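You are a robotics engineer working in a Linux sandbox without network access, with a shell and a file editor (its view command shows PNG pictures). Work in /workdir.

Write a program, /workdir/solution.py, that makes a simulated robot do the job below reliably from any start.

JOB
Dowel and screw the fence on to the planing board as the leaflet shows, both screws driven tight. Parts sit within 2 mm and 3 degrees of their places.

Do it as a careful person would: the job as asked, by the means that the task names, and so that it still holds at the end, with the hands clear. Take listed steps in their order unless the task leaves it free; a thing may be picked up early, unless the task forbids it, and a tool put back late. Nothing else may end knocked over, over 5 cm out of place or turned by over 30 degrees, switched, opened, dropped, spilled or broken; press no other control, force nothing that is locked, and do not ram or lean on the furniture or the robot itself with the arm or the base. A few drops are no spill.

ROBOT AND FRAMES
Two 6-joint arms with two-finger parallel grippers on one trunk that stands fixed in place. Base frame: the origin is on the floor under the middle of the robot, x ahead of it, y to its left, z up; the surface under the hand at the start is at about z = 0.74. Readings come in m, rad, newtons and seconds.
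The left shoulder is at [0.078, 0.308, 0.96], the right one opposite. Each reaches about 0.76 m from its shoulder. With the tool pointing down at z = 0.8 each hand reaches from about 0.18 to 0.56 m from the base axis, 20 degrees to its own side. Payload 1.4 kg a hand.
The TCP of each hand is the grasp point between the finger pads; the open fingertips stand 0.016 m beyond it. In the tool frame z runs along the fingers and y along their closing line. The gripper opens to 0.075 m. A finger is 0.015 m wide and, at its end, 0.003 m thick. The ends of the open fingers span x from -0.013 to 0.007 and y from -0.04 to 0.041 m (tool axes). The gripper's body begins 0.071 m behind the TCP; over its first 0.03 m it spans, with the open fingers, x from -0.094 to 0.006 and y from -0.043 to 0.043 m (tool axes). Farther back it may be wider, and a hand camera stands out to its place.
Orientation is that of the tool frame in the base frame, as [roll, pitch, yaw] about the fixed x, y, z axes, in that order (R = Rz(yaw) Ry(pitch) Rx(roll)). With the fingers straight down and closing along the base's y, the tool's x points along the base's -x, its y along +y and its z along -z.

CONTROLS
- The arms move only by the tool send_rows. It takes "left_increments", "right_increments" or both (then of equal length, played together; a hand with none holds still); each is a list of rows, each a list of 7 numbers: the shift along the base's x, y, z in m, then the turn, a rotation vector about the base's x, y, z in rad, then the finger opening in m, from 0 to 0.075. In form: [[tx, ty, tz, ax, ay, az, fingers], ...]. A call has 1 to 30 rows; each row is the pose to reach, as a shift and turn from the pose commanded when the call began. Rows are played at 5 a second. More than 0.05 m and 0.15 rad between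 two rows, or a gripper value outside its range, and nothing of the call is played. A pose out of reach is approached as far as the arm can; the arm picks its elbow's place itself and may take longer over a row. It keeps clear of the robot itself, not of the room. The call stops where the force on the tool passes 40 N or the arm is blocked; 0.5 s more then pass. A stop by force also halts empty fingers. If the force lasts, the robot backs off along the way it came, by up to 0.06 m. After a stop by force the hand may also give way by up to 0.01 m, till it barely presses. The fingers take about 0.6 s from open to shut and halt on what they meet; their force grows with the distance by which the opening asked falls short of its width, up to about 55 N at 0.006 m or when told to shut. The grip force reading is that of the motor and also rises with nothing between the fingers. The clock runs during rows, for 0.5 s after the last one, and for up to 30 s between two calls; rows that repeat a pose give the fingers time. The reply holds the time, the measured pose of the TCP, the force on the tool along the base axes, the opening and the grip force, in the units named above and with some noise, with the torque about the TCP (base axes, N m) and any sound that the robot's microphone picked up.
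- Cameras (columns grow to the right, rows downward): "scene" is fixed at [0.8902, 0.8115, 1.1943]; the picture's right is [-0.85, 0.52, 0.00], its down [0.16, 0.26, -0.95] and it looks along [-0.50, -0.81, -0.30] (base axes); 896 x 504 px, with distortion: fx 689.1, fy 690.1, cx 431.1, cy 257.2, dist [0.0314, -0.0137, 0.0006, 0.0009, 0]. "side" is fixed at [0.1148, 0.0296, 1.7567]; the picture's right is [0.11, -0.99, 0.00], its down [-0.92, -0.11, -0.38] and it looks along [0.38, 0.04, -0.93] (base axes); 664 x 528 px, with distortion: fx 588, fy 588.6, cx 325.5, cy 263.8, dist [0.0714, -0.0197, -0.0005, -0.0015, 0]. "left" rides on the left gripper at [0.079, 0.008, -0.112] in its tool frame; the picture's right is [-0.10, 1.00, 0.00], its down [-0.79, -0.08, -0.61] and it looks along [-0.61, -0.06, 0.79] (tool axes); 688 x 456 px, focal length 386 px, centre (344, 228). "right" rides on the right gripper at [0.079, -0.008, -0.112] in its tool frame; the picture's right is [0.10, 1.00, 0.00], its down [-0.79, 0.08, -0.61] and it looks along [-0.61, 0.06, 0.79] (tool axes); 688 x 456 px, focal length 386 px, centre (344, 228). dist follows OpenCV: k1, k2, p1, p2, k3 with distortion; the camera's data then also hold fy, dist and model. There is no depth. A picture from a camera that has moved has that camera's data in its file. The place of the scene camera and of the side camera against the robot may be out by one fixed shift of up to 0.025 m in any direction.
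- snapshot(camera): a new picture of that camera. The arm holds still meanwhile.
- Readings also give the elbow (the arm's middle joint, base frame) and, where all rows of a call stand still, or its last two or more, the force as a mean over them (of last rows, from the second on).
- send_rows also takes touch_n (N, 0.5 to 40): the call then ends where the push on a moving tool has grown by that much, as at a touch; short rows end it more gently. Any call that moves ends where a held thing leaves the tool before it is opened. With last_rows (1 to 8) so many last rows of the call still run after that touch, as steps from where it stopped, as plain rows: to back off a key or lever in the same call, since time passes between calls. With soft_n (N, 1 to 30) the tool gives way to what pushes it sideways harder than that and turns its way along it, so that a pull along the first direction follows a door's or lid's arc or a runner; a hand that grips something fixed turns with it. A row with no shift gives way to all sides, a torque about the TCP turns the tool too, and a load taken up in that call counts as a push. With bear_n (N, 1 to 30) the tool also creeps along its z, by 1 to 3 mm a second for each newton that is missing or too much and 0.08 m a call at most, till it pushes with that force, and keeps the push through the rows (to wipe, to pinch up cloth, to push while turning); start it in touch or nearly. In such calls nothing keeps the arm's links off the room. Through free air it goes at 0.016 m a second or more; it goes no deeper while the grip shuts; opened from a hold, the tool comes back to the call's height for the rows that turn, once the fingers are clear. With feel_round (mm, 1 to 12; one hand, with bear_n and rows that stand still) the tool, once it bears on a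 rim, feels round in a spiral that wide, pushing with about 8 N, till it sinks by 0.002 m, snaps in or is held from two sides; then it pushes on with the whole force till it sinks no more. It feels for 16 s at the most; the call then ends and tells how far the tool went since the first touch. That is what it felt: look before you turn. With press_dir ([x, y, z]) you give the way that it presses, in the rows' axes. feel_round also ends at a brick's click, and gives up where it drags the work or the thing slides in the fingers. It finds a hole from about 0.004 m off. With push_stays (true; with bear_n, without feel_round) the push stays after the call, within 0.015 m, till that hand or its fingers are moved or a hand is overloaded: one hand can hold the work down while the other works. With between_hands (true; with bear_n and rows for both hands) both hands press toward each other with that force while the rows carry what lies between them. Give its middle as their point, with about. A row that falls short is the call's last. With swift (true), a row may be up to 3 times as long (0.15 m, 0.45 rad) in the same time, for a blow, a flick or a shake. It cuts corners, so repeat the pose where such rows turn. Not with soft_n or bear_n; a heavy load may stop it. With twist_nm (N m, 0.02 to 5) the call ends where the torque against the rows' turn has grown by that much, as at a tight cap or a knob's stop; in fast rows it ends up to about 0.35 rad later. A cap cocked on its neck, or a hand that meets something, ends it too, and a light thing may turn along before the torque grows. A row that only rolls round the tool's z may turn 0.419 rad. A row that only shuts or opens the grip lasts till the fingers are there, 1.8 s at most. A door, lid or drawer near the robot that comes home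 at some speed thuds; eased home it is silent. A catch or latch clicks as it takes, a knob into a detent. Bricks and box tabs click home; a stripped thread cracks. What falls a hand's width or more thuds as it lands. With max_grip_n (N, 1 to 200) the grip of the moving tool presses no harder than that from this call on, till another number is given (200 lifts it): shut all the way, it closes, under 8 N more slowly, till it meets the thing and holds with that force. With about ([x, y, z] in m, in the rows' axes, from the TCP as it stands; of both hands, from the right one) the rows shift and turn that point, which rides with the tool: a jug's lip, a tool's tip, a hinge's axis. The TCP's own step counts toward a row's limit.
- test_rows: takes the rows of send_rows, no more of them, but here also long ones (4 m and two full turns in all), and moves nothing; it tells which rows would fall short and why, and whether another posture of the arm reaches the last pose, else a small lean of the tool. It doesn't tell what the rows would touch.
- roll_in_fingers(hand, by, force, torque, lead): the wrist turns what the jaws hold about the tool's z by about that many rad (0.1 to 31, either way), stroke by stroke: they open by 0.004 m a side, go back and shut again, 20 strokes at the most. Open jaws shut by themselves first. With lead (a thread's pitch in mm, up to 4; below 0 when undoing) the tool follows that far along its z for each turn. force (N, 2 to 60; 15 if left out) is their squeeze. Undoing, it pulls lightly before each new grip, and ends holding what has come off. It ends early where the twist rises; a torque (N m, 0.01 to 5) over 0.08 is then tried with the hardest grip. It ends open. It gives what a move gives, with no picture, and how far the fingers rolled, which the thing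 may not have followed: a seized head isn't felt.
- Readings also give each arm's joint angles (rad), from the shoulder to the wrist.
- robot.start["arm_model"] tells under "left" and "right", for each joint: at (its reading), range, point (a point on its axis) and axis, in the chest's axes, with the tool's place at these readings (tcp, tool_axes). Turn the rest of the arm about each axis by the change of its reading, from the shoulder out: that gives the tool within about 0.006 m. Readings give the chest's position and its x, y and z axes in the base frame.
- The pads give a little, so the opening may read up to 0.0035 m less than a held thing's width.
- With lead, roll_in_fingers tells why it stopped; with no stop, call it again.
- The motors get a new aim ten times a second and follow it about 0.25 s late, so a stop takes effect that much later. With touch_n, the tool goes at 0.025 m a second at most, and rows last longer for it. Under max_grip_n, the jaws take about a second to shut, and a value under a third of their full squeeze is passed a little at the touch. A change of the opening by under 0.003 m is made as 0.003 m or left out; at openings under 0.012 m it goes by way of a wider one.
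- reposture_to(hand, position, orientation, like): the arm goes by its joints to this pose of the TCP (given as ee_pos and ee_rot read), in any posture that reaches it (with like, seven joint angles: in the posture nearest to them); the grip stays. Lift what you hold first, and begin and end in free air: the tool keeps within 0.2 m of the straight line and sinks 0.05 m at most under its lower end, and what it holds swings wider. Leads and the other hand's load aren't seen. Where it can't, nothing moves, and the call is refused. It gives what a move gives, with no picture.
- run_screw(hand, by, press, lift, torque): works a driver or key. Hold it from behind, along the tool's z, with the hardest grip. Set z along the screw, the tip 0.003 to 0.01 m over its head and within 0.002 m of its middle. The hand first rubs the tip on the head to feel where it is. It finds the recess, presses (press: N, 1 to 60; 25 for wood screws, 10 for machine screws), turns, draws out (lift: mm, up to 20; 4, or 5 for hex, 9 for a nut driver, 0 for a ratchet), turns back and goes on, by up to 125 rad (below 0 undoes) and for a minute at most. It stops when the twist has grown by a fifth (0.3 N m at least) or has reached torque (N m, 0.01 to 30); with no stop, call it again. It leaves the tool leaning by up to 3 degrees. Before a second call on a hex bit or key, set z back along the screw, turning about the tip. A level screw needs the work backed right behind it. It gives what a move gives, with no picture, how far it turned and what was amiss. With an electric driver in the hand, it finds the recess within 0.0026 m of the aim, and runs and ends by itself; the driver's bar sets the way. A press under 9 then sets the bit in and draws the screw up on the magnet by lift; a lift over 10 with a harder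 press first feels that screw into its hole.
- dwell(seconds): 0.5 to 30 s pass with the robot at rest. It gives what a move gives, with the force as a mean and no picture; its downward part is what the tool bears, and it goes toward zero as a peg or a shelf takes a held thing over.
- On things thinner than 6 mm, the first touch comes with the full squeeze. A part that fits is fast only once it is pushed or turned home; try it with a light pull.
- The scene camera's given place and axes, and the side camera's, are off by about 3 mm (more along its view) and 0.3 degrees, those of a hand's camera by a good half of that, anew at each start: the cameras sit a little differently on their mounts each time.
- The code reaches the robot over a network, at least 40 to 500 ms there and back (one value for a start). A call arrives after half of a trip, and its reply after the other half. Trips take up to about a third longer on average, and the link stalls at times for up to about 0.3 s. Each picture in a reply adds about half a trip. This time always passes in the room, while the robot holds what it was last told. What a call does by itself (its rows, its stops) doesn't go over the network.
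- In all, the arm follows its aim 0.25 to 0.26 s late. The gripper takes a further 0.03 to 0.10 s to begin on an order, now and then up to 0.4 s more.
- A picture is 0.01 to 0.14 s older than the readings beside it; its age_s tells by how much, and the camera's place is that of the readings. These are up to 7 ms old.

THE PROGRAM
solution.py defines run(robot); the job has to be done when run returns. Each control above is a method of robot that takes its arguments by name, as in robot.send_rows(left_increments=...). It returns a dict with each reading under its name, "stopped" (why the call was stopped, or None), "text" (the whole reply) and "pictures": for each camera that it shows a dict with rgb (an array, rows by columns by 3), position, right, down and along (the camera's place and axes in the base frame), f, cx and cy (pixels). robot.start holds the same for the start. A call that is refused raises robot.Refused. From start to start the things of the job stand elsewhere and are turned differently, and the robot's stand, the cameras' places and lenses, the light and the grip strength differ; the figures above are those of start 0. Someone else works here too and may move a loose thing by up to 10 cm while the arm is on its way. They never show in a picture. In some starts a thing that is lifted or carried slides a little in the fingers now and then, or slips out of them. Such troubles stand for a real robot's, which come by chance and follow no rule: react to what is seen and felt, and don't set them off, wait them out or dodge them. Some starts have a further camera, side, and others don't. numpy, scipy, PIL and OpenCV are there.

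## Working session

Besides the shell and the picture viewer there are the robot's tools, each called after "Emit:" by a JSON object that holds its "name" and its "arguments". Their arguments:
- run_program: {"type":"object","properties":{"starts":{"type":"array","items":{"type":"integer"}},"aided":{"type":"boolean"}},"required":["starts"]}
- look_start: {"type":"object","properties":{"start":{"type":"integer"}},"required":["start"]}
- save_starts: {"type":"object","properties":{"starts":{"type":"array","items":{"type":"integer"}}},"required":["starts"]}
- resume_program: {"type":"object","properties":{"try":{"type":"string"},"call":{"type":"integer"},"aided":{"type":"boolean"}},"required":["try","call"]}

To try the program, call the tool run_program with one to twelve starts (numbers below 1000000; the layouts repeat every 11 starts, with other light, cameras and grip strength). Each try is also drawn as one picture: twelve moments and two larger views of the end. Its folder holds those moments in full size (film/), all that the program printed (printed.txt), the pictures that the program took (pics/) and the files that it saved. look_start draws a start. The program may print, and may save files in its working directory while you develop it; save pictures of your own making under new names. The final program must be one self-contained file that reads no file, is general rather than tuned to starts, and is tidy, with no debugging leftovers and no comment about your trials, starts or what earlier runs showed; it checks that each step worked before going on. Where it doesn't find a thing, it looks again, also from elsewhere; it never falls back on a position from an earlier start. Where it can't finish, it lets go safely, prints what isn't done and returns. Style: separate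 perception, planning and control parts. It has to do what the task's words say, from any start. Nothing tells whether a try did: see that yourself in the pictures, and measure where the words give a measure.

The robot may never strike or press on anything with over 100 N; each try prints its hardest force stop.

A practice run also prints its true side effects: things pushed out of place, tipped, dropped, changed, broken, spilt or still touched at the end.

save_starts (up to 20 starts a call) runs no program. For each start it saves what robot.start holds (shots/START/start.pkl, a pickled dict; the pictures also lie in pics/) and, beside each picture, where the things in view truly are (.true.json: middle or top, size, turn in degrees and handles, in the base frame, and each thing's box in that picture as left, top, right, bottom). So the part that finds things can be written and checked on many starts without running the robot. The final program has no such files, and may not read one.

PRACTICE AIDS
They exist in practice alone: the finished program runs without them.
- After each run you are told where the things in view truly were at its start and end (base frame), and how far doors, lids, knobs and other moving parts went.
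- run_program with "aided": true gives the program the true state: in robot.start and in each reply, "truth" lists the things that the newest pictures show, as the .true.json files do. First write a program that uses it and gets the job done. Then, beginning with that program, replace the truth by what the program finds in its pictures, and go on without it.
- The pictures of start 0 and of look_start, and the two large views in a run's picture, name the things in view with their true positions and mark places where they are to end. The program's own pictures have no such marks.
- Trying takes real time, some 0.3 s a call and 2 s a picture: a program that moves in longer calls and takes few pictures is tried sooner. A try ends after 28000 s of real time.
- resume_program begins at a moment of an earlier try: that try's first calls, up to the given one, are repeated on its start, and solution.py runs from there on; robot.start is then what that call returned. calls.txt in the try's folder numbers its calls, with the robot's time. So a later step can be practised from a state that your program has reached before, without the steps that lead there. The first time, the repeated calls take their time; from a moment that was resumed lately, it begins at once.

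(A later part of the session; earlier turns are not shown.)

Emit:
{"name": "run_program", "arguments": {"starts": [36,37,38,39,40,41,42,43,44,45,46], "aided": true}}

```text
start 36: the program ran to its end; ended at 409 s after 252 calls; force stops 0; side effects: none; picture: runs/055_start36/film.png
truly, at the start (base frame, m): rebated birch bed middle [0.495, -0.13, 0.752], turned 88.0 degrees; walnut fence middle [0.678, 0.076, 0.751], turned -175.0 degrees; wooden dowel middle [0.681, -0.075, 0.744], turned 74.0 degrees; wooden dowel middle [0.544, 0.108, 0.744], turned -156.0 degrees; wood screw middle [0.465, 0.071, 0.763], turned 10.0 degrees; wood screw middle [0.494, 0.076, 0.763], turned 10.0 degrees; walnut peg middle [0.455, 0.321, 0.765], turned 90.0 degrees; walnut peg middle [0.455, 0.289, 0.765], turned 90.0 degrees; walnut peg middle [0.455, 0.257, 0.765], turned 90.0 degrees; peg block middle [0.455, 0.273, 0.751], turned -90.0 degrees; walnut peg middle [0.455, 0.225, 0.765], turned 90.0 degrees; screw stand middle [0.45, 0.068, 0.756], turned 10.0 degrees; electric cross screwdriver middle [0.617, -0.371, 0.899], turned 0.0 degrees; way bar (green end pushed in: it drives in; red: o middle [0.617, -0.376, 0.848], slid to 0.005 (shut -0.005, open 0.005); electric cross screwdriver shaft middle [0.617, -0.37, 0.795], turned to 0.0 degrees (shut 0.0, open 360.0)
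truly, at the end (base frame, m): rebated birch bed middle [0.499, -0.133, 0.752], turned 86.0 degrees; walnut fence middle [0.678, 0.076, 0.751], turned -175.0 degrees; wooden dowel middle [0.572, -0.223, 0.772], turned 176.0 degrees; wooden dowel middle [0.466, -0.216, 0.763], turned 95.0 degrees; wood screw middle [0.465, 0.071, 0.763], turned 10.0 degrees; wood screw middle [0.494, 0.076, 0.763], turned 10.0 degrees; walnut peg middle [0.455, 0.321, 0.765], turned 90.0 degrees; walnut peg middle [0.455, 0.289, 0.765], turned 90.0 degrees; walnut peg middle [0.455, 0.257, 0.765], turned 90.0 degrees; peg block middle [0.455, 0.273, 0.751], turned -90.0 degrees; walnut peg middle [0.455, 0.225, 0.765], turned 90.0 degrees; electric cross screwdriver middle [0.617, -0.371, 0.899], turned 0.0 degrees; way bar (green end pushed in: it drives in; red: o middle [0.617, -0.376, 0.848], slid to 0.005 (shut -0.005, open 0.005); electric cross screwdriver shaft middle [0.617, -0.37, 0.795], turned to 0.0 degrees (shut 0.0, open 360.0); tenoned rail middle [0.635, 0.297, 0.756], turned -91.0 degrees; screw stand middle [0.45, 0.068, 0.756], turned 10.0 degrees
truly, parts that move: way bar (green end pushed in: it drives in; red: o slides from -5 (shut) to 5 (open) mm: 5 at the start, 5 to 5 on the way, 5 at the end; electric cross screwdriver shaft turns from 0 (shut) to 360 (open) degrees: 0 at the start, 0 to 0 on the way, 0 at the end
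Trouble: the right arm's move was cut short (stopped in row 4 (right hand): the held thing left the tool; the commanded pose is now the measured one).
Trouble: the grip missed.
Trouble: no dowel is to be had.
Trouble: no dowel is to be had.
Trouble: the grip missed.
Not done: dowel 2, the fence, screw 1, screw 2.

start 37: the program ran to its end; ended at 938 s after 689 calls; force stops 6, the hardest at 45 N; side effects: none; picture: runs/055_start37/film.png
truly, at the start (base frame, m): rebated birch bed middle [0.466, -0.182, 0.752], turned 94.0 degrees; walnut fence middle [0.623, 0.063, 0.751], turned -22.0 degrees; wooden dowel middle [0.333, -0.022, 0.744], turned -166.0 degrees; wooden dowel middle [0.66, -0.018, 0.744], turned 33.0 degrees; wood screw middle [0.446, 0.055, 0.763], turned -27.0 degrees; wood screw middle [0.473, 0.042, 0.763], turned -27.0 degrees; walnut peg middle [0.405, 0.321, 0.765], turned 90.0 degrees; walnut peg middle [0.405, 0.289, 0.765], turned 90.0 degrees; electric cross screwdriver middle [0.567, -0.371, 0.899], turned 0.0 degrees; walnut peg middle [0.405, 0.257, 0.765], turned 90.0 degrees; peg block middle [0.405, 0.273, 0.751], turned -90.0 degrees; way bar (green end pushed in: it drives in; red: o middle [0.567, -0.376, 0.848], slid to 0.005 (shut -0.005, open 0.005); walnut peg middle [0.405, 0.225, 0.765], turned 90.0 degrees; electric cross screwdriver shaft middle [0.567, -0.37, 0.795], turned to 0.0 degrees (shut 0.0, open 360.0); cross screwdriver middle [0.651, -0.37, 0.841], turned 0.0 degrees; tool block middle [0.61, -0.37, 0.775], turned 0.0 degrees
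truly, at the end (base frame, m): rebated birch bed middle [0.466, -0.18, 0.752], turned 94.0 degrees; walnut fence middle [0.496, -0.263, 0.775], turned 4.0 degrees; wooden dowel middle [0.443, -0.267, 0.763], turned 53.0 degrees; wooden dowel middle [0.549, -0.26, 0.763], turned 40.0 degrees; wood screw middle [0.476, -0.265, 0.768], turned 95.0 degrees; wood screw middle [0.516, -0.262, 0.768], turned -19.0 degrees; walnut peg middle [0.405, 0.321, 0.765], turned 90.0 degrees; walnut peg middle [0.405, 0.289, 0.765], turned 90.0 degrees; walnut peg middle [0.405, 0.257, 0.765], turned 90.0 degrees; electric cross screwdriver middle [0.569, -0.368, 0.899], turned -2.0 degrees; peg block middle [0.405, 0.273, 0.751], turned -90.0 degrees; walnut peg middle [0.405, 0.225, 0.765], turned 90.0 degrees; way bar (green end pushed in: it drives in; red: o middle [0.568, -0.374, 0.849], slid to 0.005 (shut -0.005, open 0.005); electric cross screwdriver shaft middle [0.568, -0.369, 0.795], turned to -5502.9 degrees (shut 0.0, open 360.0); cross screwdriver middle [0.651, -0.37, 0.841], turned 0.0 degrees; tenoned rail middle [0.585, 0.297, 0.756], turned -91.0 degrees
truly, parts that move: way bar (green end pushed in: it drives in; red: o slides from -5 (shut) to 5 (open) mm: 5 at the start, 5 to 5 on the way, 5 at the end; electric cross screwdriver shaft turns from 0 (shut) to 360 (open) degrees: 0 at the start, -5503.2 to 0 on the way, -5502.9 at the end
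Trouble: the driver keeps sliding in the fingers.
Trouble: the driver can't be brought there.
The fence is dowelled and screwed on.

start 38: the program ran to its end; ended at 1056 s after 682 calls; force stops 5, the hardest at 46 N; side effects: none; picture: runs/055_start38/film.png
truly, at the start (base frame, m): rebated birch bed middle [0.433, -0.188, 0.752], turned 91.0 degrees; walnut fence middle [0.661, 0.059, 0.751], turned -10.0 degrees; wooden dowel middle [0.575, -0.013, 0.744], turned 151.0 degrees; wooden dowel middle [0.646, 0.117, 0.744], turned 131.0 degrees; wood screw middle [0.483, 0.035, 0.763], turned 3.0 degrees; wood screw middle [0.513, 0.036, 0.763], turned 3.0 degrees; walnut peg middle [0.405, 0.321, 0.765], turned 90.0 degrees; walnut peg middle [0.405, 0.289, 0.765], turned 90.0 degrees; walnut peg middle [0.405, 0.257, 0.765], turned 90.0 degrees; peg block middle [0.405, 0.273, 0.751], turned -90.0 degrees; electric cross screwdriver middle [0.567, -0.371, 0.899], turned 0.0 degrees; walnut peg middle [0.405, 0.225, 0.765], turned 90.0 degrees; way bar (green end pushed in: it drives in; red: o middle [0.567, -0.376, 0.848], slid to 0.005 (shut -0.005, open 0.005); electric cross screwdriver shaft middle [0.567, -0.37, 0.795], turned to 0.0 degrees (shut 0.0, open 360.0); screw stand middle [0.468, 0.033, 0.756], turned 3.0 degrees; cross screwdriver middle [0.651, -0.37, 0.841], turned 0.0 degrees
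truly, at the end (base frame, m): rebated birch bed middle [0.431, -0.185, 0.752], turned 91.0 degrees; walnut fence middle [0.458, -0.269, 0.775], turned 1.0 degrees; wooden dowel middle [0.405, -0.27, 0.763], turned 173.0 degrees; wooden dowel middle [0.511, -0.267, 0.763], turned 16.0 degrees; wood screw middle [0.438, -0.269, 0.768], turned -11.0 degrees; wood screw middle [0.478, -0.268, 0.768], turned -24.0 degrees; walnut peg middle [0.405, 0.321, 0.765], turned 90.0 degrees; walnut peg middle [0.405, 0.289, 0.765], turned 90.0 degrees; electric cross screwdriver middle [0.566, -0.369, 0.899], turned 2.0 degrees; walnut peg middle [0.405, 0.257, 0.765], turned 90.0 degrees; peg block middle [0.405, 0.273, 0.751], turned -90.0 degrees; walnut peg middle [0.405, 0.225, 0.765], turned 90.0 degrees; way bar (green end pushed in: it drives in; red: o middle [0.566, -0.374, 0.849], slid to 0.005 (shut -0.005, open 0.005); electric cross screwdriver shaft middle [0.567, -0.369, 0.795], turned to -5237.9 degrees (shut 0.0, open 360.0); cross screwdriver middle [0.651, -0.37, 0.841], turned 0.0 degrees; tool block middle [0.61, -0.37, 0.775], turned 0.0 degrees
truly, parts that move: way bar (green end pushed in: it drives in; red: o slides from -5 (shut) to 5 (open) mm: 5 at the start, 5 to 5 on the way, 5 at the end; electric cross screwdriver shaft turns from 0 (shut) to 360 (open) degrees: 0 at the start, -5238.2 to 0 on the way, -5237.9 at the end
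The fence is dowelled and screwed on.

start 39: the program ran to its end; ended at 1229 s after 734 calls; force stops 5, the hardest at 43 N; side effects: none; picture: runs/055_start39/film.png
truly, at the start (base frame, m): rebated birch bed middle [0.45, 0.013, 0.752], turned 84.0 degrees; walnut fence middle [0.648, 0.022, 0.751], turned -89.0 degrees; wooden dowel middle [0.591, 0.223, 0.744], turned 53.0 degrees; wooden dowel middle [0.599, 0.06, 0.744], turned -106.0 degrees; wood screw middle [0.457, 0.198, 0.763], turned 5.0 degrees; walnut peg middle [0.405, 0.375, 0.765], turned 90.0 degrees; walnut peg middle [0.405, 0.407, 0.765], turned 90.0 degrees; walnut peg middle [0.405, 0.439, 0.765], turned 90.0 degrees; peg block middle [0.405, 0.423, 0.751], turned -90.0 degrees; screw stand middle [0.442, 0.196, 0.756], turned 5.0 degrees; walnut peg middle [0.405, 0.471, 0.765], turned 90.0 degrees; slotted stile middle [0.525, 0.31, 0.756], turned 1.0 degrees; tenoned rail middle [0.585, 0.378, 0.756], turned -89.0 degrees; tenoned rail middle [0.585, 0.447, 0.756], turned -91.0 degrees; electric cross screwdriver middle [0.567, -0.221, 0.899], turned 0.0 degrees; way bar (green end pushed in: it drives in; red: o middle [0.567, -0.225, 0.848], slid to 0.005 (shut -0.005, open 0.005)
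truly, at the end (base frame, m): rebated birch bed middle [0.451, 0.016, 0.752], turned 84.0 degrees; walnut fence middle [0.467, -0.072, 0.775], turned -6.0 degrees; wooden dowel middle [0.414, -0.066, 0.763], turned 154.0 degrees; wooden dowel middle [0.519, -0.077, 0.763], turned 158.0 degrees; wood screw middle [0.447, -0.07, 0.768], turned 72.0 degrees; wood screw middle [0.487, -0.074, 0.768], turned -70.0 degrees; walnut peg middle [0.405, 0.375, 0.765], turned 90.0 degrees; walnut peg middle [0.405, 0.407, 0.765], turned 90.0 degrees; walnut peg middle [0.405, 0.439, 0.765], turned 90.0 degrees; walnut peg middle [0.405, 0.471, 0.765], turned 90.0 degrees; peg block middle [0.405, 0.423, 0.751], turned -90.0 degrees; electric cross screwdriver middle [0.566, -0.221, 0.899], turned 0.0 degrees; screw stand middle [0.438, 0.193, 0.756], turned 3.0 degrees; slotted stile middle [0.525, 0.31, 0.756], turned 1.0 degrees; way bar (green end pushed in: it drives in; red: o middle [0.567, -0.226, 0.848], slid to 0.005 (shut -0.005, open 0.005); electric cross screwdriver shaft middle [0.567, -0.22, 0.795], turned to -5222.4 degrees (shut 0.0, open 360.0)
truly, parts that move: way bar (green end pushed in: it drives in; red: o slides from -5 (shut) to 5 (open) mm: 5 at the start, 5 to 5 on the way, 5 at the end; electric cross screwdriver shaft turns from 0 (shut) to 360 (open) degrees: 0 at the start, -5222.6 to 0.9 on the way, -5222.4 at the end
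The fence is dowelled and screwed on.

start 40: the program ran to its end; ended at 912 s after 681 calls; force stops 5, the hardest at 44 N; side effects: none; picture: runs/055_start40/film.png
truly, at the start (base frame, m): rebated birch bed middle [0.49, -0.086, 0.752], turned 94.0 degrees; walnut fence middle [0.657, 0.101, 0.751], turned 6.0 degrees; wooden dowel middle [0.501, 0.151, 0.744], turned 77.0 degrees; wooden dowel middle [0.645, -0.072, 0.744], turned 63.0 degrees; wood screw middle [0.501, 0.085, 0.763], turned 2.0 degrees; wood screw middle [0.531, 0.086, 0.763], turned 2.0 degrees; walnut peg middle [0.455, 0.275, 0.765], turned 90.0 degrees; screw stand middle [0.486, 0.084, 0.756], turned 2.0 degrees; walnut peg middle [0.455, 0.307, 0.765], turned 90.0 degrees; walnut peg middle [0.455, 0.339, 0.765], turned 90.0 degrees; peg block middle [0.455, 0.323, 0.751], turned -90.0 degrees; walnut peg middle [0.455, 0.371, 0.765], turned 90.0 degrees; slotted stile middle [0.575, 0.21, 0.756], turned 1.0 degrees; electric cross screwdriver middle [0.617, -0.321, 0.899], turned 0.0 degrees; way bar (green end pushed in: it drives in; red: o middle [0.617, -0.326, 0.848], slid to 0.005 (shut -0.005, open 0.005); electric cross screwdriver shaft middle [0.617, -0.32, 0.795], turned to 0.0 degrees (shut 0.0, open 360.0)
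truly, at the end (base frame, m): rebated birch bed middle [0.489, -0.085, 0.752], turned 94.0 degrees; walnut fence middle [0.519, -0.168, 0.775], turned 4.0 degrees; wooden dowel middle [0.466, -0.171, 0.763], turned 92.0 degrees; wooden dowel middle [0.572, -0.164, 0.763], turned -113.0 degrees; wood screw middle [0.499, -0.169, 0.768], turned -2.0 degrees; wood screw middle [0.539, -0.166, 0.768], turned -24.0 degrees; walnut peg middle [0.455, 0.307, 0.765], turned 90.0 degrees; peg block middle [0.455, 0.323, 0.751], turned -90.0 degrees; walnut peg middle [0.455, 0.275, 0.765], turned 90.0 degrees; electric cross screwdriver middle [0.615, -0.32, 0.899], turned 0.0 degrees; way bar (green end pushed in: it drives in; red: o middle [0.616, -0.325, 0.848], slid to 0.005 (shut -0.005, open 0.005); electric cross screwdriver shaft middle [0.617, -0.32, 0.795], turned to -5246.2 degrees (shut 0.0, open 360.0); slotted stile middle [0.575, 0.21, 0.756], turned 1.0 degrees; tenoned rail middle [0.635, 0.347, 0.756], turned -91.0 degrees; tenoned rail middle [0.635, 0.278, 0.756], turned -89.0 degrees; cross screwdriver middle [0.701, -0.32, 0.841], turned 0.0 degrees
truly, parts that move: way bar (green end pushed in: it drives in; red: o slides from -5 (shut) to 5 (open) mm: 5 at the start, 5 to 5 on the way, 5 at the end; electric cross screwdriver shaft turns from 0 (shut) to 360 (open) degrees: 0 at the start, -5246.6 to 0 on the way, -5246.2 at the end
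The fence is dowelled and screwed on.

start 41: the program ran to its end; ended at 845 s after 651 calls; force stops 6, the hardest at 46 N; side effects: none; picture: runs/055_start41/film.png
truly, at the start (base frame, m): rebated birch bed middle [0.46, -0.131, 0.752], turned 89.0 degrees; walnut fence middle [0.635, 0.087, 0.751], turned 180.0 degrees; wooden dowel middle [0.496, 0.128, 0.744], turned 168.0 degrees; wooden dowel middle [0.673, 0.026, 0.744], turned -153.0 degrees; wood screw middle [0.473, 0.036, 0.763], turned 2.0 degrees; wood screw middle [0.503, 0.037, 0.763], turned 2.0 degrees; walnut peg middle [0.405, 0.275, 0.765], turned 90.0 degrees; screw stand middle [0.458, 0.035, 0.756], turned 2.0 degrees; walnut peg middle [0.405, 0.307, 0.765], turned 90.0 degrees; walnut peg middle [0.405, 0.339, 0.765], turned 90.0 degrees; peg block middle [0.405, 0.323, 0.751], turned -90.0 degrees; electric cross screwdriver middle [0.567, -0.321, 0.899], turned 0.0 degrees; slotted stile middle [0.525, 0.21, 0.756], turned 1.0 degrees; walnut peg middle [0.405, 0.371, 0.765], turned 90.0 degrees; way bar (green end pushed in: it drives in; red: o middle [0.567, -0.326, 0.848], slid to 0.005 (shut -0.005, open 0.005); electric cross screwdriver shaft middle [0.567, -0.32, 0.795], turned to 0.0 degrees (shut 0.0, open 360.0)
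truly, at the end (base frame, m): rebated birch bed middle [0.459, -0.129, 0.752], turned 89.0 degrees; walnut fence middle [0.482, -0.214, 0.775], turned 179.0 degrees; wooden dowel middle [0.429, -0.213, 0.764], turned 150.0 degrees; wooden dowel middle [0.535, -0.216, 0.763], turned 109.0 degrees; wood screw middle [0.462, -0.214, 0.768], turned 29.0 degrees; wood screw middle [0.502, -0.215, 0.768], turned 36.0 degrees; walnut peg middle [0.405, 0.371, 0.765], turned 90.0 degrees; walnut peg middle [0.405, 0.339, 0.765], turned 90.0 degrees; walnut peg middle [0.405, 0.307, 0.765], turned 90.0 degrees; peg block middle [0.405, 0.323, 0.751], turned -90.0 degrees; walnut peg middle [0.405, 0.275, 0.765], turned 90.0 degrees; electric cross screwdriver middle [0.567, -0.317, 0.899], turned 1.0 degrees; way bar (green end pushed in: it drives in; red: o middle [0.567, -0.324, 0.849], slid to 0.005 (shut -0.005, open 0.005); electric cross screwdriver shaft middle [0.566, -0.32, 0.795], turned to -5207.9 degrees (shut 0.0, open 360.0); slotted stile middle [0.525, 0.21, 0.756], turned 1.0 degrees; tenoned rail middle [0.585, 0.347, 0.756], turned -91.0 degrees
truly, parts that move: way bar (green end pushed in: it drives in; red: o slides from -5 (shut) to 5 (open) mm: 5 at the start, 5 to 5 on the way, 5 at the end; electric cross screwdriver shaft turns from 0 (shut) to 360 (open) degrees: 0 at the start, -5208.4 to 0 on the way, -5207.9 at the end
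The fence is dowelled and screwed on.

start 42: the program ran to its end; ended at 479 s after 292 calls; force stops 0; side effects: none; picture: runs/055_start42/film.png
truly, at the start (base frame, m): rebated birch bed middle [0.443, -0.07, 0.752], turned 85.0 degrees; walnut fence middle [0.773, 0.116, 0.751], turned -38.0 degrees; wooden dowel middle [0.624, -0.034, 0.744], turned 15.0 degrees; wooden dowel middle [0.558, 0.175, 0.744], turned -10.0 degrees; wood screw middle [0.481, 0.126, 0.763], turned 8.0 degrees; wood screw middle [0.511, 0.131, 0.763], turned 8.0 degrees; walnut peg middle [0.405, 0.421, 0.765], turned 90.0 degrees; walnut peg middle [0.405, 0.389, 0.765], turned 90.0 degrees; walnut peg middle [0.405, 0.357, 0.765], turned 90.0 degrees; peg block middle [0.405, 0.373, 0.751], turned -90.0 degrees; walnut peg middle [0.405, 0.325, 0.765], turned 90.0 degrees; electric cross screwdriver middle [0.567, -0.271, 0.899], turned 0.0 degrees; way bar (green end pushed in: it drives in; red: o middle [0.567, -0.276, 0.848], slid to 0.005 (shut -0.005, open 0.005); electric cross screwdriver shaft middle [0.567, -0.27, 0.795], turned to 0.0 degrees (shut 0.0, open 360.0); screw stand middle [0.466, 0.123, 0.756], turned 8.0 degrees; tenoned rail middle [0.585, 0.397, 0.756], turned -91.0 degrees
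truly, at the end (base frame, m): rebated birch bed middle [0.442, -0.067, 0.752], turned 85.0 degrees; walnut fence middle [0.771, 0.091, 0.751], turned -19.0 degrees; wooden dowel middle [0.512, -0.159, 0.764], turned 125.0 degrees; wooden dowel middle [0.407, -0.15, 0.763], turned 66.0 degrees; wood screw middle [0.481, 0.126, 0.763], turned 8.0 degrees; wood screw middle [0.511, 0.131, 0.763], turned 8.0 degrees; walnut peg middle [0.405, 0.389, 0.765], turned 90.0 degrees; walnut peg middle [0.405, 0.357, 0.765], turned 90.0 degrees; walnut peg middle [0.405, 0.421, 0.765], turned 90.0 degrees; walnut peg middle [0.405, 0.325, 0.765], turned 90.0 degrees; peg block middle [0.405, 0.373, 0.751], turned -90.0 degrees; electric cross screwdriver middle [0.567, -0.271, 0.899], turned 0.0 degrees; way bar (green end pushed in: it drives in; red: o middle [0.567, -0.276, 0.848], slid to 0.005 (shut -0.005, open 0.005); electric cross screwdriver shaft middle [0.567, -0.27, 0.795], turned to 0.0 degrees (shut 0.0, open 360.0); slotted stile middle [0.525, 0.26, 0.756], turned 1.0 degrees; tenoned rail middle [0.585, 0.397, 0.756], turned -91.0 degrees
truly, parts that move: way bar (green end pushed in: it drives in; red: o slides from -5 (shut) to 5 (open) mm: 5 at the start, 5 to 5 on the way, 5 at the end; electric cross screwdriver shaft turns from 0 (shut) to 360 (open) degrees: 0 at the start, 0 to 0 on the way, 0 at the end
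Trouble: the fence is no longer where it was.
Trouble: the fence is no longer where it was.
Trouble: the fence is no longer where it was.
Trouble: the fence is no longer where it was.
Trouble: the fence is no longer where it was.
Not done: the fence, screw 1, screw 2.

start 43: the program ran to its end; ended at 403 s after 203 calls; force stops 0; side effects: none; picture: runs/055_start43/film.png
truly, at the start (base frame, m): rebated birch bed middle [0.461, -0.191, 0.752], turned 79.0 degrees; walnut fence middle [0.579, 0.031, 0.751], turned 169.0 degrees; wooden dowel middle [0.607, -0.219, 0.744], turned -20.0 degrees; wooden dowel middle [0.719, -0.066, 0.744], turned 171.0 degrees; wood screw middle [0.441, 0.018, 0.763], turned 1.0 degrees; wood screw middle [0.471, 0.019, 0.763], turned 1.0 degrees; electric cross screwdriver middle [0.567, -0.421, 0.899], turned 0.0 degrees; walnut peg middle [0.405, 0.271, 0.765], turned 90.0 degrees; way bar (green end pushed in: it drives in; red: o middle [0.567, -0.426, 0.848], slid to 0.005 (shut -0.005, open 0.005); walnut peg middle [0.405, 0.239, 0.765], turned 90.0 degrees; walnut peg middle [0.405, 0.207, 0.765], turned 90.0 degrees; peg block middle [0.405, 0.223, 0.751], turned -90.0 degrees; electric cross screwdriver shaft middle [0.567, -0.42, 0.795], turned to 0.0 degrees (shut 0.0, open 360.0); walnut peg middle [0.405, 0.175, 0.765], turned 90.0 degrees; cross screwdriver middle [0.651, -0.42, 0.841], turned 0.0 degrees; tool block middle [0.61, -0.42, 0.775], turned 0.0 degrees
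truly, at the end (base frame, m): rebated birch bed middle [0.461, -0.191, 0.752], turned 79.0 degrees; walnut fence middle [0.579, 0.031, 0.751], turned 169.0 degrees; wooden dowel middle [0.418, -0.27, 0.763], turned 103.0 degrees; wooden dowel middle [0.949, -0.062, 0.744], turned 1.0 degrees; wood screw middle [0.441, 0.018, 0.763], turned 1.0 degrees; wood screw middle [0.471, 0.019, 0.763], turned 1.0 degrees; walnut peg middle [0.405, 0.271, 0.765], turned 90.0 degrees; electric cross screwdriver middle [0.567, -0.421, 0.899], turned 0.0 degrees; walnut peg middle [0.405, 0.239, 0.765], turned 90.0 degrees; way bar (green end pushed in: it drives in; red: o middle [0.567, -0.426, 0.848], slid to 0.005 (shut -0.005, open 0.005); walnut peg middle [0.405, 0.207, 0.765], turned 90.0 degrees; peg block middle [0.405, 0.223, 0.751], turned -90.0 degrees; walnut peg middle [0.405, 0.175, 0.765], turned 90.0 degrees; electric cross screwdriver shaft middle [0.567, -0.42, 0.795], turned to 0.0 degrees (shut 0.0, open 360.0); cross screwdriver middle [0.651, -0.42, 0.841], turned 0.0 degrees; tool block middle [0.61, -0.42, 0.775], turned 0.0 degrees
truly, parts that move: way bar (green end pushed in: it drives in; red: o slides from -5 (shut) to 5 (open) mm: 5 at the start, 5 to 5 on the way, 5 at the end; electric cross screwdriver shaft turns from 0 (shut) to 360 (open) degrees: 0 at the start, 0 to 0 on the way, 0 at the end
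Trouble: the grip missed.
Trouble: the right arm's move was cut short (stopped in row 2 (right hand): the held thing left the tool; the commanded pose is now the measured one).
Trouble: no dowel is to be had.
Trouble: no dowel is to be had.
Trouble: no dowel is to be had.
Not done: dowel 2, the fence, screw 1, screw 2.

start 44: the program ran to its end; ended at 1181 s after 792 calls; force stops 5, the hardest at 44 N; side effects: none; picture: runs/055_start44/film.png
truly, at the start (base frame, m): rebated birch bed middle [0.449, -0.182, 0.752], turned 95.0 degrees; walnut fence middle [0.638, 0.02, 0.751], turned -179.0 degrees; wooden dowel middle [0.609, -0.084, 0.744], turned 139.0 degrees; wooden dowel middle [0.605, 0.083, 0.744], turned 42.0 degrees; wood screw middle [0.443, 0.083, 0.763], turned 11.0 degrees; wood screw middle [0.473, 0.088, 0.763], turned 11.0 degrees; walnut peg middle [0.405, 0.321, 0.765], turned 90.0 degrees; electric cross screwdriver middle [0.567, -0.371, 0.899], turned 0.0 degrees; walnut peg middle [0.405, 0.289, 0.765], turned 90.0 degrees; way bar (green end pushed in: it drives in; red: o middle [0.567, -0.376, 0.848], slid to 0.005 (shut -0.005, open 0.005); walnut peg middle [0.405, 0.257, 0.765], turned 90.0 degrees; peg block middle [0.405, 0.273, 0.751], turned -90.0 degrees; electric cross screwdriver shaft middle [0.567, -0.37, 0.795], turned to 0.0 degrees (shut 0.0, open 360.0); walnut peg middle [0.405, 0.225, 0.765], turned 90.0 degrees; screw stand middle [0.429, 0.079, 0.756], turned 11.0 degrees; cross screwdriver middle [0.651, -0.37, 0.841], turned 0.0 degrees
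truly, at the end (base frame, m): rebated birch bed middle [0.447, -0.179, 0.752], turned 95.0 degrees; walnut fence middle [0.48, -0.261, 0.775], turned -175.0 degrees; wooden dowel middle [0.532, -0.256, 0.763], turned 63.0 degrees; wooden dowel middle [0.427, -0.266, 0.763], turned 70.0 degrees; walnut peg middle [0.405, 0.321, 0.765], turned 90.0 degrees; walnut peg middle [0.405, 0.289, 0.765], turned 90.0 degrees; walnut peg middle [0.405, 0.257, 0.765], turned 90.0 degrees; peg block middle [0.405, 0.273, 0.751], turned -90.0 degrees; electric cross screwdriver middle [0.566, -0.369, 0.899], turned 0.0 degrees; walnut peg middle [0.405, 0.225, 0.765], turned 90.0 degrees; way bar (green end pushed in: it drives in; red: o middle [0.566, -0.374, 0.849], slid to 0.005 (shut -0.005, open 0.005); electric cross screwdriver shaft middle [0.567, -0.37, 0.795], turned to -5312.9 degrees (shut 0.0, open 360.0); tenoned rail middle [0.585, 0.297, 0.756], turned -91.0 degrees; cross screwdriver middle [0.651, -0.37, 0.841], turned 0.0 degrees; tool block middle [0.61, -0.37, 0.775], turned 0.0 degrees; slotted stile middle [0.525, 0.16, 0.756], turned 1.0 degrees
truly, parts that move: way bar (green end pushed in: it drives in; red: o slides from -5 (shut) to 5 (open) mm: 5 at the start, 5 to 5 on the way, 5 at the end; electric cross screwdriver shaft turns from 0 (shut) to 360 (open) degrees: 0 at the start, -5313.4 to 0.4 on the way, -5312.9 at the end
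Trouble: the driver keeps sliding in the fingers.
Trouble: the driver keeps sliding in the fingers.
Trouble: the driver keeps sliding in the fingers.
The fence is dowelled and screwed on.

start 45: the program ran to its end; ended at 1160 s after 656 calls; force stops 6, the hardest at 46 N; side effects: none; picture: runs/055_start45/film.png
truly, at the start (base frame, m): rebated birch bed middle [0.47, -0.165, 0.752], turned 90.0 degrees; walnut fence middle [0.652, 0.048, 0.751], turned 56.0 degrees; wooden dowel middle [0.593, -0.059, 0.744], turned -145.0 degrees; wooden dowel middle [0.509, -0.008, 0.744], turned 62.0 degrees; wood screw middle [0.503, 0.072, 0.763], turned -13.0 degrees; wood screw middle [0.532, 0.065, 0.763], turned -13.0 degrees; walnut peg middle [0.405, 0.321, 0.765], turned 90.0 degrees; walnut peg middle [0.405, 0.289, 0.765], turned 90.0 degrees; walnut peg middle [0.405, 0.257, 0.765], turned 90.0 degrees; peg block middle [0.405, 0.273, 0.751], turned -90.0 degrees; walnut peg middle [0.405, 0.225, 0.765], turned 90.0 degrees; electric cross screwdriver middle [0.567, -0.371, 0.899], turned 0.0 degrees; way bar (green end pushed in: it drives in; red: o middle [0.567, -0.376, 0.848], slid to 0.005 (shut -0.005, open 0.005); tenoned rail middle [0.585, 0.297, 0.756], turned -91.0 degrees; electric cross screwdriver shaft middle [0.567, -0.37, 0.795], turned to 0.0 degrees (shut 0.0, open 360.0); screw stand middle [0.488, 0.075, 0.756], turned -13.0 degrees
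truly, at the end (base frame, m): rebated birch bed middle [0.469, -0.165, 0.752], turned 91.0 degrees; walnut fence middle [0.495, -0.249, 0.775], turned 1.0 degrees; wooden dowel middle [0.548, -0.249, 0.764], turned 134.0 degrees; wooden dowel middle [0.442, -0.25, 0.763], turned 107.0 degrees; wood screw middle [0.475, -0.25, 0.768], turned -22.0 degrees; wood screw middle [0.515, -0.249, 0.768], turned 112.0 degrees; walnut peg middle [0.405, 0.321, 0.765], turned 90.0 degrees; walnut peg middle [0.405, 0.289, 0.765], turned 90.0 degrees; electric cross screwdriver middle [0.566, -0.367, 0.899], turned 1.0 degrees; walnut peg middle [0.405, 0.257, 0.765], turned 90.0 degrees; peg block middle [0.405, 0.273, 0.751], turned -90.0 degrees; walnut peg middle [0.405, 0.225, 0.765], turned 90.0 degrees; way bar (green end pushed in: it drives in; red: o middle [0.566, -0.374, 0.849], slid to 0.005 (shut -0.005, open 0.005); electric cross screwdriver shaft middle [0.567, -0.37, 0.795], turned to -5103.2 degrees (shut 0.0, open 360.0); cross screwdriver middle [0.651, -0.37, 0.841], turned 0.0 degrees; tenoned rail middle [0.585, 0.297, 0.756], turned -91.0 degrees
truly, parts that move: way bar (green end pushed in: it drives in; red: o slides from -5 (shut) to 5 (open) mm: 5 at the start, 5 to 5 on the way, 5 at the end; electric cross screwdriver shaft turns from 0 (shut) to 360 (open) degrees: 0 at the start, -5103.2 to 0 on the way, -5103.2 at the end
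The fence is dowelled and screwed on.

start 46: the program ran to its end; ended at 493 s after 275 calls; force stops 0; side effects: none; picture: runs/055_start46/film.png
truly, at the start (base frame, m): rebated birch bed middle [0.498, -0.112, 0.752], turned 92.0 degrees; walnut fence middle [0.658, -0.045, 0.751], turned -97.0 degrees; wooden dowel middle [0.386, 0.113, 0.744], turned -49.0 degrees; wooden dowel middle [0.625, 0.141, 0.744], turned 142.0 degrees; wood screw middle [0.504, 0.104, 0.763], turned 8.0 degrees; wood screw middle [0.533, 0.108, 0.763], turned 8.0 degrees; walnut peg middle [0.455, 0.371, 0.765], turned 90.0 degrees; walnut peg middle [0.455, 0.339, 0.765], turned 90.0 degrees; walnut peg middle [0.455, 0.307, 0.765], turned 90.0 degrees; peg block middle [0.455, 0.323, 0.751], turned -90.0 degrees; screw stand middle [0.489, 0.102, 0.756], turned 8.0 degrees; walnut peg middle [0.455, 0.275, 0.765], turned 90.0 degrees; electric cross screwdriver middle [0.617, -0.321, 0.899], turned 0.0 degrees; way bar (green end pushed in: it drives in; red: o middle [0.617, -0.326, 0.848], slid to 0.005 (shut -0.005, open 0.005); electric cross screwdriver shaft middle [0.617, -0.32, 0.795], turned to 0.0 degrees (shut 0.0, open 360.0); tenoned rail middle [0.635, 0.347, 0.756], turned -91.0 degrees
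truly, at the end (base frame, m): rebated birch bed middle [0.467, -0.065, 0.752], turned 91.0 degrees; walnut fence middle [0.658, -0.045, 0.751], turned -97.0 degrees; wooden dowel middle [0.441, -0.15, 0.764], turned -67.0 degrees; wooden dowel middle [0.547, -0.148, 0.772], turned 123.0 degrees; wood screw middle [0.504, 0.104, 0.763], turned 8.0 degrees; wood screw middle [0.533, 0.108, 0.763], turned 8.0 degrees; walnut peg middle [0.455, 0.371, 0.765], turned 90.0 degrees; walnut peg middle [0.455, 0.339, 0.765], turned 90.0 degrees; walnut peg middle [0.455, 0.307, 0.765], turned 90.0 degrees; peg block middle [0.455, 0.323, 0.751], turned -90.0 degrees; walnut peg middle [0.455, 0.275, 0.765], turned 90.0 degrees; electric cross screwdriver middle [0.617, -0.321, 0.899], turned 0.0 degrees; way bar (green end pushed in: it drives in; red: o middle [0.617, -0.326, 0.848], slid to 0.005 (shut -0.005, open 0.005); electric cross screwdriver shaft middle [0.617, -0.32, 0.795], turned to 0.0 degrees (shut 0.0, open 360.0); slotted stile middle [0.575, 0.21, 0.756], turned 1.0 degrees; screw stand middle [0.489, 0.102, 0.756], turned 8.0 degrees
truly, parts that move: way bar (green end pushed in: it drives in; red: o slides from -5 (shut) to 5 (open) mm: 5 at the start, 5 to 5 on the way, 5 at the end; electric cross screwdriver shaft turns from 0 (shut) to 360 (open) degrees: 0 at the start, 0 to 0 on the way, 0 at the end
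Trouble: the right arm's move was cut short (stopped in row 2 (right hand): the held thing left the tool; the commanded pose is now the measured one).
Trouble: the grip missed.
Trouble: the grip missed.
Trouble: the grip missed.
Trouble: no dowel is to be had.
Not done: dowel 2, the fence, screw 1, screw 2.
```

```bash
cd /workdir; for k in 36 43 46; do echo == $k; W=170 dev/n runs/055_start$k | grep -v -e " bed [0-9]" -e shaft -e outlook -e "screw on" -e " off " -e " home " | awk '/CHECKPOINT dowel1/{p=1} p' | head -40; done
```

```text
== 36
119 CHECKPOINT dowel1
119 clock 185.1
119 dowel [677.3 -70.2 744] right cost 2.82
121 seen [1.9 -1.2 0] 0.33
128 take right height 2.8 width 6.2
134 put -0.6
140 on bed [-3.5 25.8 28] -0.24 0.67
148 take right height 1.5 width 6.3
153 held 7.6 [1.8 -0.1] 0.141
160 surface 4.0
174 TROUBLE the right arm's move was cut short (stopped in row 4 (right hand): the held thing left the tool; the commanded pose is now the measured one) play:1707 < press
187 on bed [-48.1 -7 20] 89.61 0.71
187 dowel [446.7 -134.1 760] right cost 2.42
189 seen [1.3 0.9 0] -0.25
195 take right height 2.4 width 0.0
198 TROUBLE the grip missed take:2007 < _fetch:2144 < _staged:2116 < fit:2102 < persist:2654
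212 TROUBLE no dowel is to be had _fetch:2139 < _staged:2116 < fit:2102 < persist:2654
226 TROUBLE no dowel is to be had _fetch:2139 < _staged:2116 < fit:2102 < persist:2654
240 on bed [-46.4 108.9 20] 78.01 0.61
240 dowel [455.3 -19.9 760] right cost 2.42
242 seen [0 0 0] 0.0
248 take right height 2.2 width 0.0
251 TROUBLE the grip missed take:2007 < _fetch:2144 < _staged:2116 < fit:2102 < persist:2654
251 CHECKPOINT dowel2
251 clock 405.0 ['dowel 2']
251 CHECKPOINT thefence
251 clock 405.0 ['dowel 2', 'the fence']
251 CHECKPOINT screw1
251 clock 405.0 ['dowel 2', 'the fence', 'screw 1']
251 CHECKPOINT screw2
251 clock 405.0 ['dowel 2', 'the fence', 'screw 1', 'screw 2']
== 43
132 CHECKPOINT dowel1
132 clock 236.0
132 dowel [716.4 -76.4 744] right cost 7.31
134 seen [3.5 -1.1 0] 1.54
138 take right height 7.5 width 0
141 TROUBLE the grip missed take:2007 < _fetch:2144 < _staged:2116 < fit:2102 < persist:2654
151 dowel [723.1 -74.7 744] right cost 5.41
153 seen [-1 0.9 0] 0.2
159 TROUBLE the right arm's move was cut short (stopped in row 2 (right hand): the held thing left the tool; the commanded pose is now the measured one) play:1707 < grip:
174 TROUBLE no dowel is to be had _fetch:2139 < _staged:2116 < fit:2102 < persist:2654
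188 TROUBLE no dowel is to be had _fetch:2139 < _staged:2116 < fit:2102 < persist:2654
202 TROUBLE no dowel is to be had _fetch:2139 < _staged:2116 < fit:2102 < persist:2654
202 CHECKPOINT dowel2
202 clock 399.6 ['dowel 2']
202 CHECKPOINT thefence
202 clock 399.6 ['dowel 2', 'the fence']
202 CHECKPOINT screw1
202 clock 399.6 ['dowel 2', 'the fence', 'screw 1']
202 CHECKPOINT screw2
202 clock 399.6 ['dowel 2', 'the fence', 'screw 1', 'screw 2']
== 46
139 CHECKPOINT dowel1
139 clock 225.9
139 dowel [628.8 142.3 744] left cost 1.7
142 seen [0.5 3.4 0] -3.1
149 take left height 2.3 width 29.0
155 put 1.5
162 on bed [-9.2 22.2 28] -4.87 0.64
168 take right height 2.9 width 6.3
173 held 7.5 [0.3 0] 0.155
181 surface 3.7
192 TROUBLE the right arm's move was cut short (stopped in row 2 (right hand): the held thing left the tool; the commanded pose is now the measured one) play:1707 < press
205 on bed [-47.8 -13.7 20] 88.76 0.64
205 dowel [419.1 -74.8 760] left cost 2.42
208 seen [0.7 1.4 0] 1.28
213 take left height 1.1 width 0.0
216 TROUBLE the grip missed take:2007 < _fetch:2144 < _staged:2116 < fit:2102 < persist:2654
227 on bed [-49.9 65.3 20] 109.82 0.67
227 dowel [415.5 3.7 760] left cost 2.42
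230 seen [0 0 0] 0.0
235 take left height 1.8 width 0.0
238 TROUBLE the grip missed take:2007 < _fetch:2144 < _staged:2116 < fit:2102 < persist:2654
249 on bed [-46.3 -7.5 20] 78.31 0.68
249 dowel [423.8 -68.9 760] left cost 2.42
252 seen [0 0 0] 0.0
257 take left height 2.0 width 0.0
260 TROUBLE the grip missed take:2007 < _fetch:2144 < _staged:2116 < fit:2102 < persist:2654
274 TROUBLE no dowel is to be had _fetch:2139 < _staged:2116 < fit:2102 < persist:2654
274 CHECKPOINT dowel2
274 clock 488.0 ['dowel 2']
274 CHECKPOINT thefence
274 clock 488.0 ['dowel 2', 'the fence']
274 CHECKPOINT screw1
274 clock 488.0 ['dowel 2', 'the fence', 'screw 1']
274 CHECKPOINT screw2
274 clock 488.0 ['dowel 2', 'the fence', 'screw 1', 'screw 2']
```

```bash
cd /workdir; W=190 dev/n runs/055_start42 | awk '/CHECKPOINT dowel2/{p=1} p' | head -30
```

```text
212 CHECKPOINT dowel2
212 clock 288.6
212 fence cost 22.87 [7 6.6 9 25.8 27.3 28.8]
227 nudged [2.3 -5.7] -38.13 -12.13 -25.64
227 fence cost 7.52 [7.6 23.3 23.1 24.2 25.7 27.2]
229 TROUBLE the fence is no longer where it was _take:2267 < _fetch:2299 < fit:2245 < persist:2654
238 fence cost 7.1 [7.4 23.3 23.1 24.2 25.7 27.3]
241 TROUBLE the fence is no longer where it was _take:2267 < _fetch:2299 < fit:2245 < persist:2654
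250 fence cost 8.02 [7.8 23.3 23.1 24.2 25.7 27.3]
265 nudged [0.3 -3.8] -25.92 -11.92 -19.07
265 fence cost 6.64 [22.7 23.7 22.2 23.3 24.9 26.4]
267 TROUBLE the fence is no longer where it was _take:2267 < _fetch:2299 < fit:2245 < persist:2654
276 fence cost 7.11 [22.7 23.7 22.2 23.3 24.9 26.4]
279 TROUBLE the fence is no longer where it was _take:2267 < _fetch:2299 < fit:2245 < persist:2654
288 fence cost 6.94 [22.7 23.8 22.2 23.3 24.9 26.4]
291 TROUBLE the fence is no longer where it was _take:2267 < _fetch:2299 < fit:2245 < persist:2654
291 CHECKPOINT thefence
291 clock 473.8 ['the fence']
291 CHECKPOINT screw1
291 clock 473.8 ['the fence', 'screw 1']
291 CHECKPOINT screw2
291 clock 473.8 ['the fence', 'screw 1', 'screw 2']
```

```bash
cd /workdir; W=170 dev/n runs/055_start36 | awk '$1>=153 && $1<=176'; python3 dev/t13.py runs/055_start36 166 176; W=170 dev/n runs/055_start46 | awk '$1>=173 && $1<=194'; python3 dev/t13.py runs/055_start46 186 194; cat dev/t13.py
```

```text
153 held 7.6 [1.8 -0.1] 0.141
156 bed 110 118 [1.3 1 1] [0.22 0.09 0.14]
160 surface 4.0
171 off [0.4 -0.5 -2.4]
174 TROUBLE the right arm's move was cut short (stopped in row 4 (right hand): the held thing left the tool; the commanded pose is now the measured one) play:1707 < press
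166 send 1 [-0.  4.  2.] [-0. -0.  1.] [ 564.2 -208.3  791.6] [ 1.  1. -0.]  
167 send 1 [-1. -0.  0.] [-0.  0. -1.] [ 563.5 -208.2  795.6] [-2. -1.  1.]  
168 send 1 [-0. -1. -7.] [0. 1. 1.] [ 562.6 -209.3  789.8] [-6. -2.  0.]  
169 send 1 [ 1. -2.  5.] [-0. -0. -1.] [ 563.6 -210.   793.6] [ 2.  1. -0.]  
170 send 2 [ 2.  2. -7.] [ 1. -1. -0.] [ 566.5 -207.6  790.7] [-2. -1.  1.]  
171 send 2 [-4. -2. -1.] [-1.  1.  0.] [ 564.  -209.3  787.6] [2. 0. 1.]  
172 send 3 [ -7.   4. -15.] [ 2.  2. -0.] [ 564.4 -206.8  786.2] [3. 2. 3.]  
173 send 4 [-11.   4. -21.] [ 2.  3. -0.] [ 563.  -205.4  782.7] [-2.  1.  9.]  
174 send 4 [-11.   3. -22.] [ 2.  3. -0.] [ 562.7 -203.8  784.5] [ 1.  1. -0.] stopped in row 4 (right hand): the held thing left the tool; the commanded pose is now the measured one 
175 send 6 [ 2. -3. 57.] [ 0. -0.  0.] [ 562.5 -205.4  832. ] [ 0.  1. -1.]  
176 send 19 [-263. -177.  154.] [  35.  -24. -112.] [ 302.3 -381.9  988.5] [ 2. -0.  0.]  
173 held 7.5 [0.3 0] 0.155
176 bed 110 116 [-0.8 -0.1 0.6] [0.11 -0.01 0.02]
181 surface 3.7
189 off [0.7 -0 -3]
192 TROUBLE the right arm's move was cut short (stopped in row 2 (right hand): the held thing left the tool; the commanded pose is now the measured one) play:1707 < press
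186 send 1 [ 0.  1. -3.] [-0.  0.  1.] [ 537.7 -136.   791.3] [-3. -2. -0.]  
187 send 2 [-1. -2. -3.] [-0.  0. -1.] [ 538.7 -136.   793.8] [-0. -1. -1.]  
188 send 2 [-0. -1. -9.] [ 0. -0. -0.] [ 538.5 -137.3  788.9] [-6. -2.  2.]  
189 send 1 [ 1.  1. -2.] [0. 0. 1.] [ 539.8 -135.1  786.6] [1. 0. 1.]  
190 send 3 [ -8.   2. -13.] [ 1.  2. -0.] [ 538.7 -135.   784.5] [3. 0. 0.]  
191 send 4 [-13.   0. -21.] [ 1.  4. -0.] [ 536.8 -133.4  781.1] [-2. -0.  7.]  
192 send 4 [-12.   1. -22.] [ 2.  3. -0.] [ 539.7 -130.1  784.7] [ 1.  1. -1.] stopped in row 2 (right hand): the held thing left the tool; the commanded pose is now the measured one 
193 send 6 [ 1. -2. 57.] [ 0. -0.  0.] [ 535.4 -134.3  831.1] [ 0.  0. -0.]  
194 send 21 [-240. -248.  154.] [  39.  -22. -121.] [ 297.9 -380.2  989.9] [-1.  0. -0.]  
exec(open('/workdir/dev/off.py').read())
L=load(sys.argv[1]); a0,b0=int(sys.argv[2]),int(sys.argv[3]); side=sys.argv[4] if len(sys.argv)>4 else 'right'
for n,a,r in L:
    if a0<=r['n']<=b0 and side+'_ee_pos' in r:
        rows=a.get(side+'_increments')
        print(r['n'],n[:4],len(rows) if rows else '',mm(rows[-1][:3],0) if rows else '',dg(rows[-1][3:6],0) if rows else '',mm(r[side+'_ee_pos']),np.round(r[side+'_ft_force']),r.get('stopped') or '',r.get('heard',''))
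```

```bash
cd /workdir; for d in runs/055_start* runs/052_start*; do echo -n "${d##*/} "; awk '/CHECKPOINT dowel2/{exit} /peck/||/ home /{ if ($2=="peck") {p=1; printf "| %s %s %s %s %s ", $3,$4,$5,$6,$7} else if(p){printf "h%s ",$3; p=0} }' $d/notes.txt; echo; done
```

```text
055_start36 | 0 [6. 8.3 9.3]  h9.3 
055_start37 | 0 [3.8 6.6 8.6]  h9.1 | 0 [-0.8 -0.1]   | 1 [4.5 5.5 7.1]  h8.5 
055_start38 | 0 [3.2 4.9 6.6]  h9.4 | 0 [3.2 5.6 8.9]  h11.6 
055_start39 | 0 [3.5 3.4 3.7]  h12.1 | 0 [3.2 5.1 6.1]  h9.3 
055_start40 | 0 [3.8 4.7 5.7]  h9.9 | 0 [3.5 5.2 4.8]  h11.3 
055_start41 | 0 [4.9 5.4 5.3]  h12.0 | 0 [-0.4 -0.1]   | 1 [-0.2 0.3]   | 2 [0.2 0.3]   | 3 [-0.3 0.5]   | 4 [0.7 0.5]   | 5 [4.3 6.1 6.5]  h5.3 
055_start42 | 0 [3.5 6.8 9.2]  h8.0 | 0 [2.5 4.5 6.4]  h10.8 
055_start43 | 0 [3.3 3.6 4.1]  h12.8 
055_start44 | 0 [2.8 4.3 5.5]  h9.5 | 0 [3.6 6.1 7.5]  h10.1 
055_start45 | 0 [2.6 6.4 7.2]  h7.2 | 0 [4.3 6.2 8.8]  h8.2 
055_start46 | 0 [2.7 4.7 5.4]  h9.2 
052_start22 | 0 [3.2 4.7 6.5]  h10.0 | 0 [3. 6.1 7.8]  h8.9 
052_start23 | 0 [4.2 6.2 6.4]  h12.9 | 0 [-0.6 -0.3]   | 1 [5.1 6.9 7.2]  h10.9 
052_start25 | 0 [3. 3.9 5.3]  h10.1 | 0 [-0.5 -0.2]   | 1 [-0.4 0.3]   | 2 [0.5 0. ]  | 3 [-0.1 -0.2]   | 4 [-0.6 -0. ]  | 5 [-0.4 -0. ]  | 6 [-0.2 -0.1]   | 7 [ 0.3 -0.1]  | 8 [-0.5 -0.1]   | 9 [-0.8 0.1]   | 10 [ 0.2 -0.1]  | 11 [0.3 0.5]   | 12 [-0.1 0.1]   | 13 [0.3 0.1]   | 14 [0.4 0.2]   | 15 [3.7 7.6 7. ] h11.7 
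052_start26 | 0 [1.6 2.6 3.5]  h11.0 | 0 [4.8 5.5 9.2]  h11.8 
052_start27 | 0 [2.1 3.4 6.5]  h9.8 | 0 [3.1 4.8 7.4]  h7.6 
052_start28 | 0 [-0. 0.2]   | 1 [3.4 5.4 7.2]  h7.9 | 0 [2.9 4.1 3.7]  h11.8 
052_start29 | 0 [3.2 4.9 6.3]  h8.8 | 0 [3.9 5. 5.6]  h6.4 
052_start30 | 0 [2.6 3.3 3.8]  h9.0 | 0 [4. 5.9 8.8]  h12.5 
052_start31 | 0 [5. 6.6 8.7]  h8.4 | 0 [1.8 3.3 6. ] h9.6 
052_start32 | 0 [2.2 2.4 2.9]  h8.4 | 0 [-0.3 0.3]   | 1 [4. 4.5 5. ] h10.8 
052_start35 | 0 [3.3 3.6 3. ] h9.5 | 0 [3.3 5.5 4.9]  h4.5 
```

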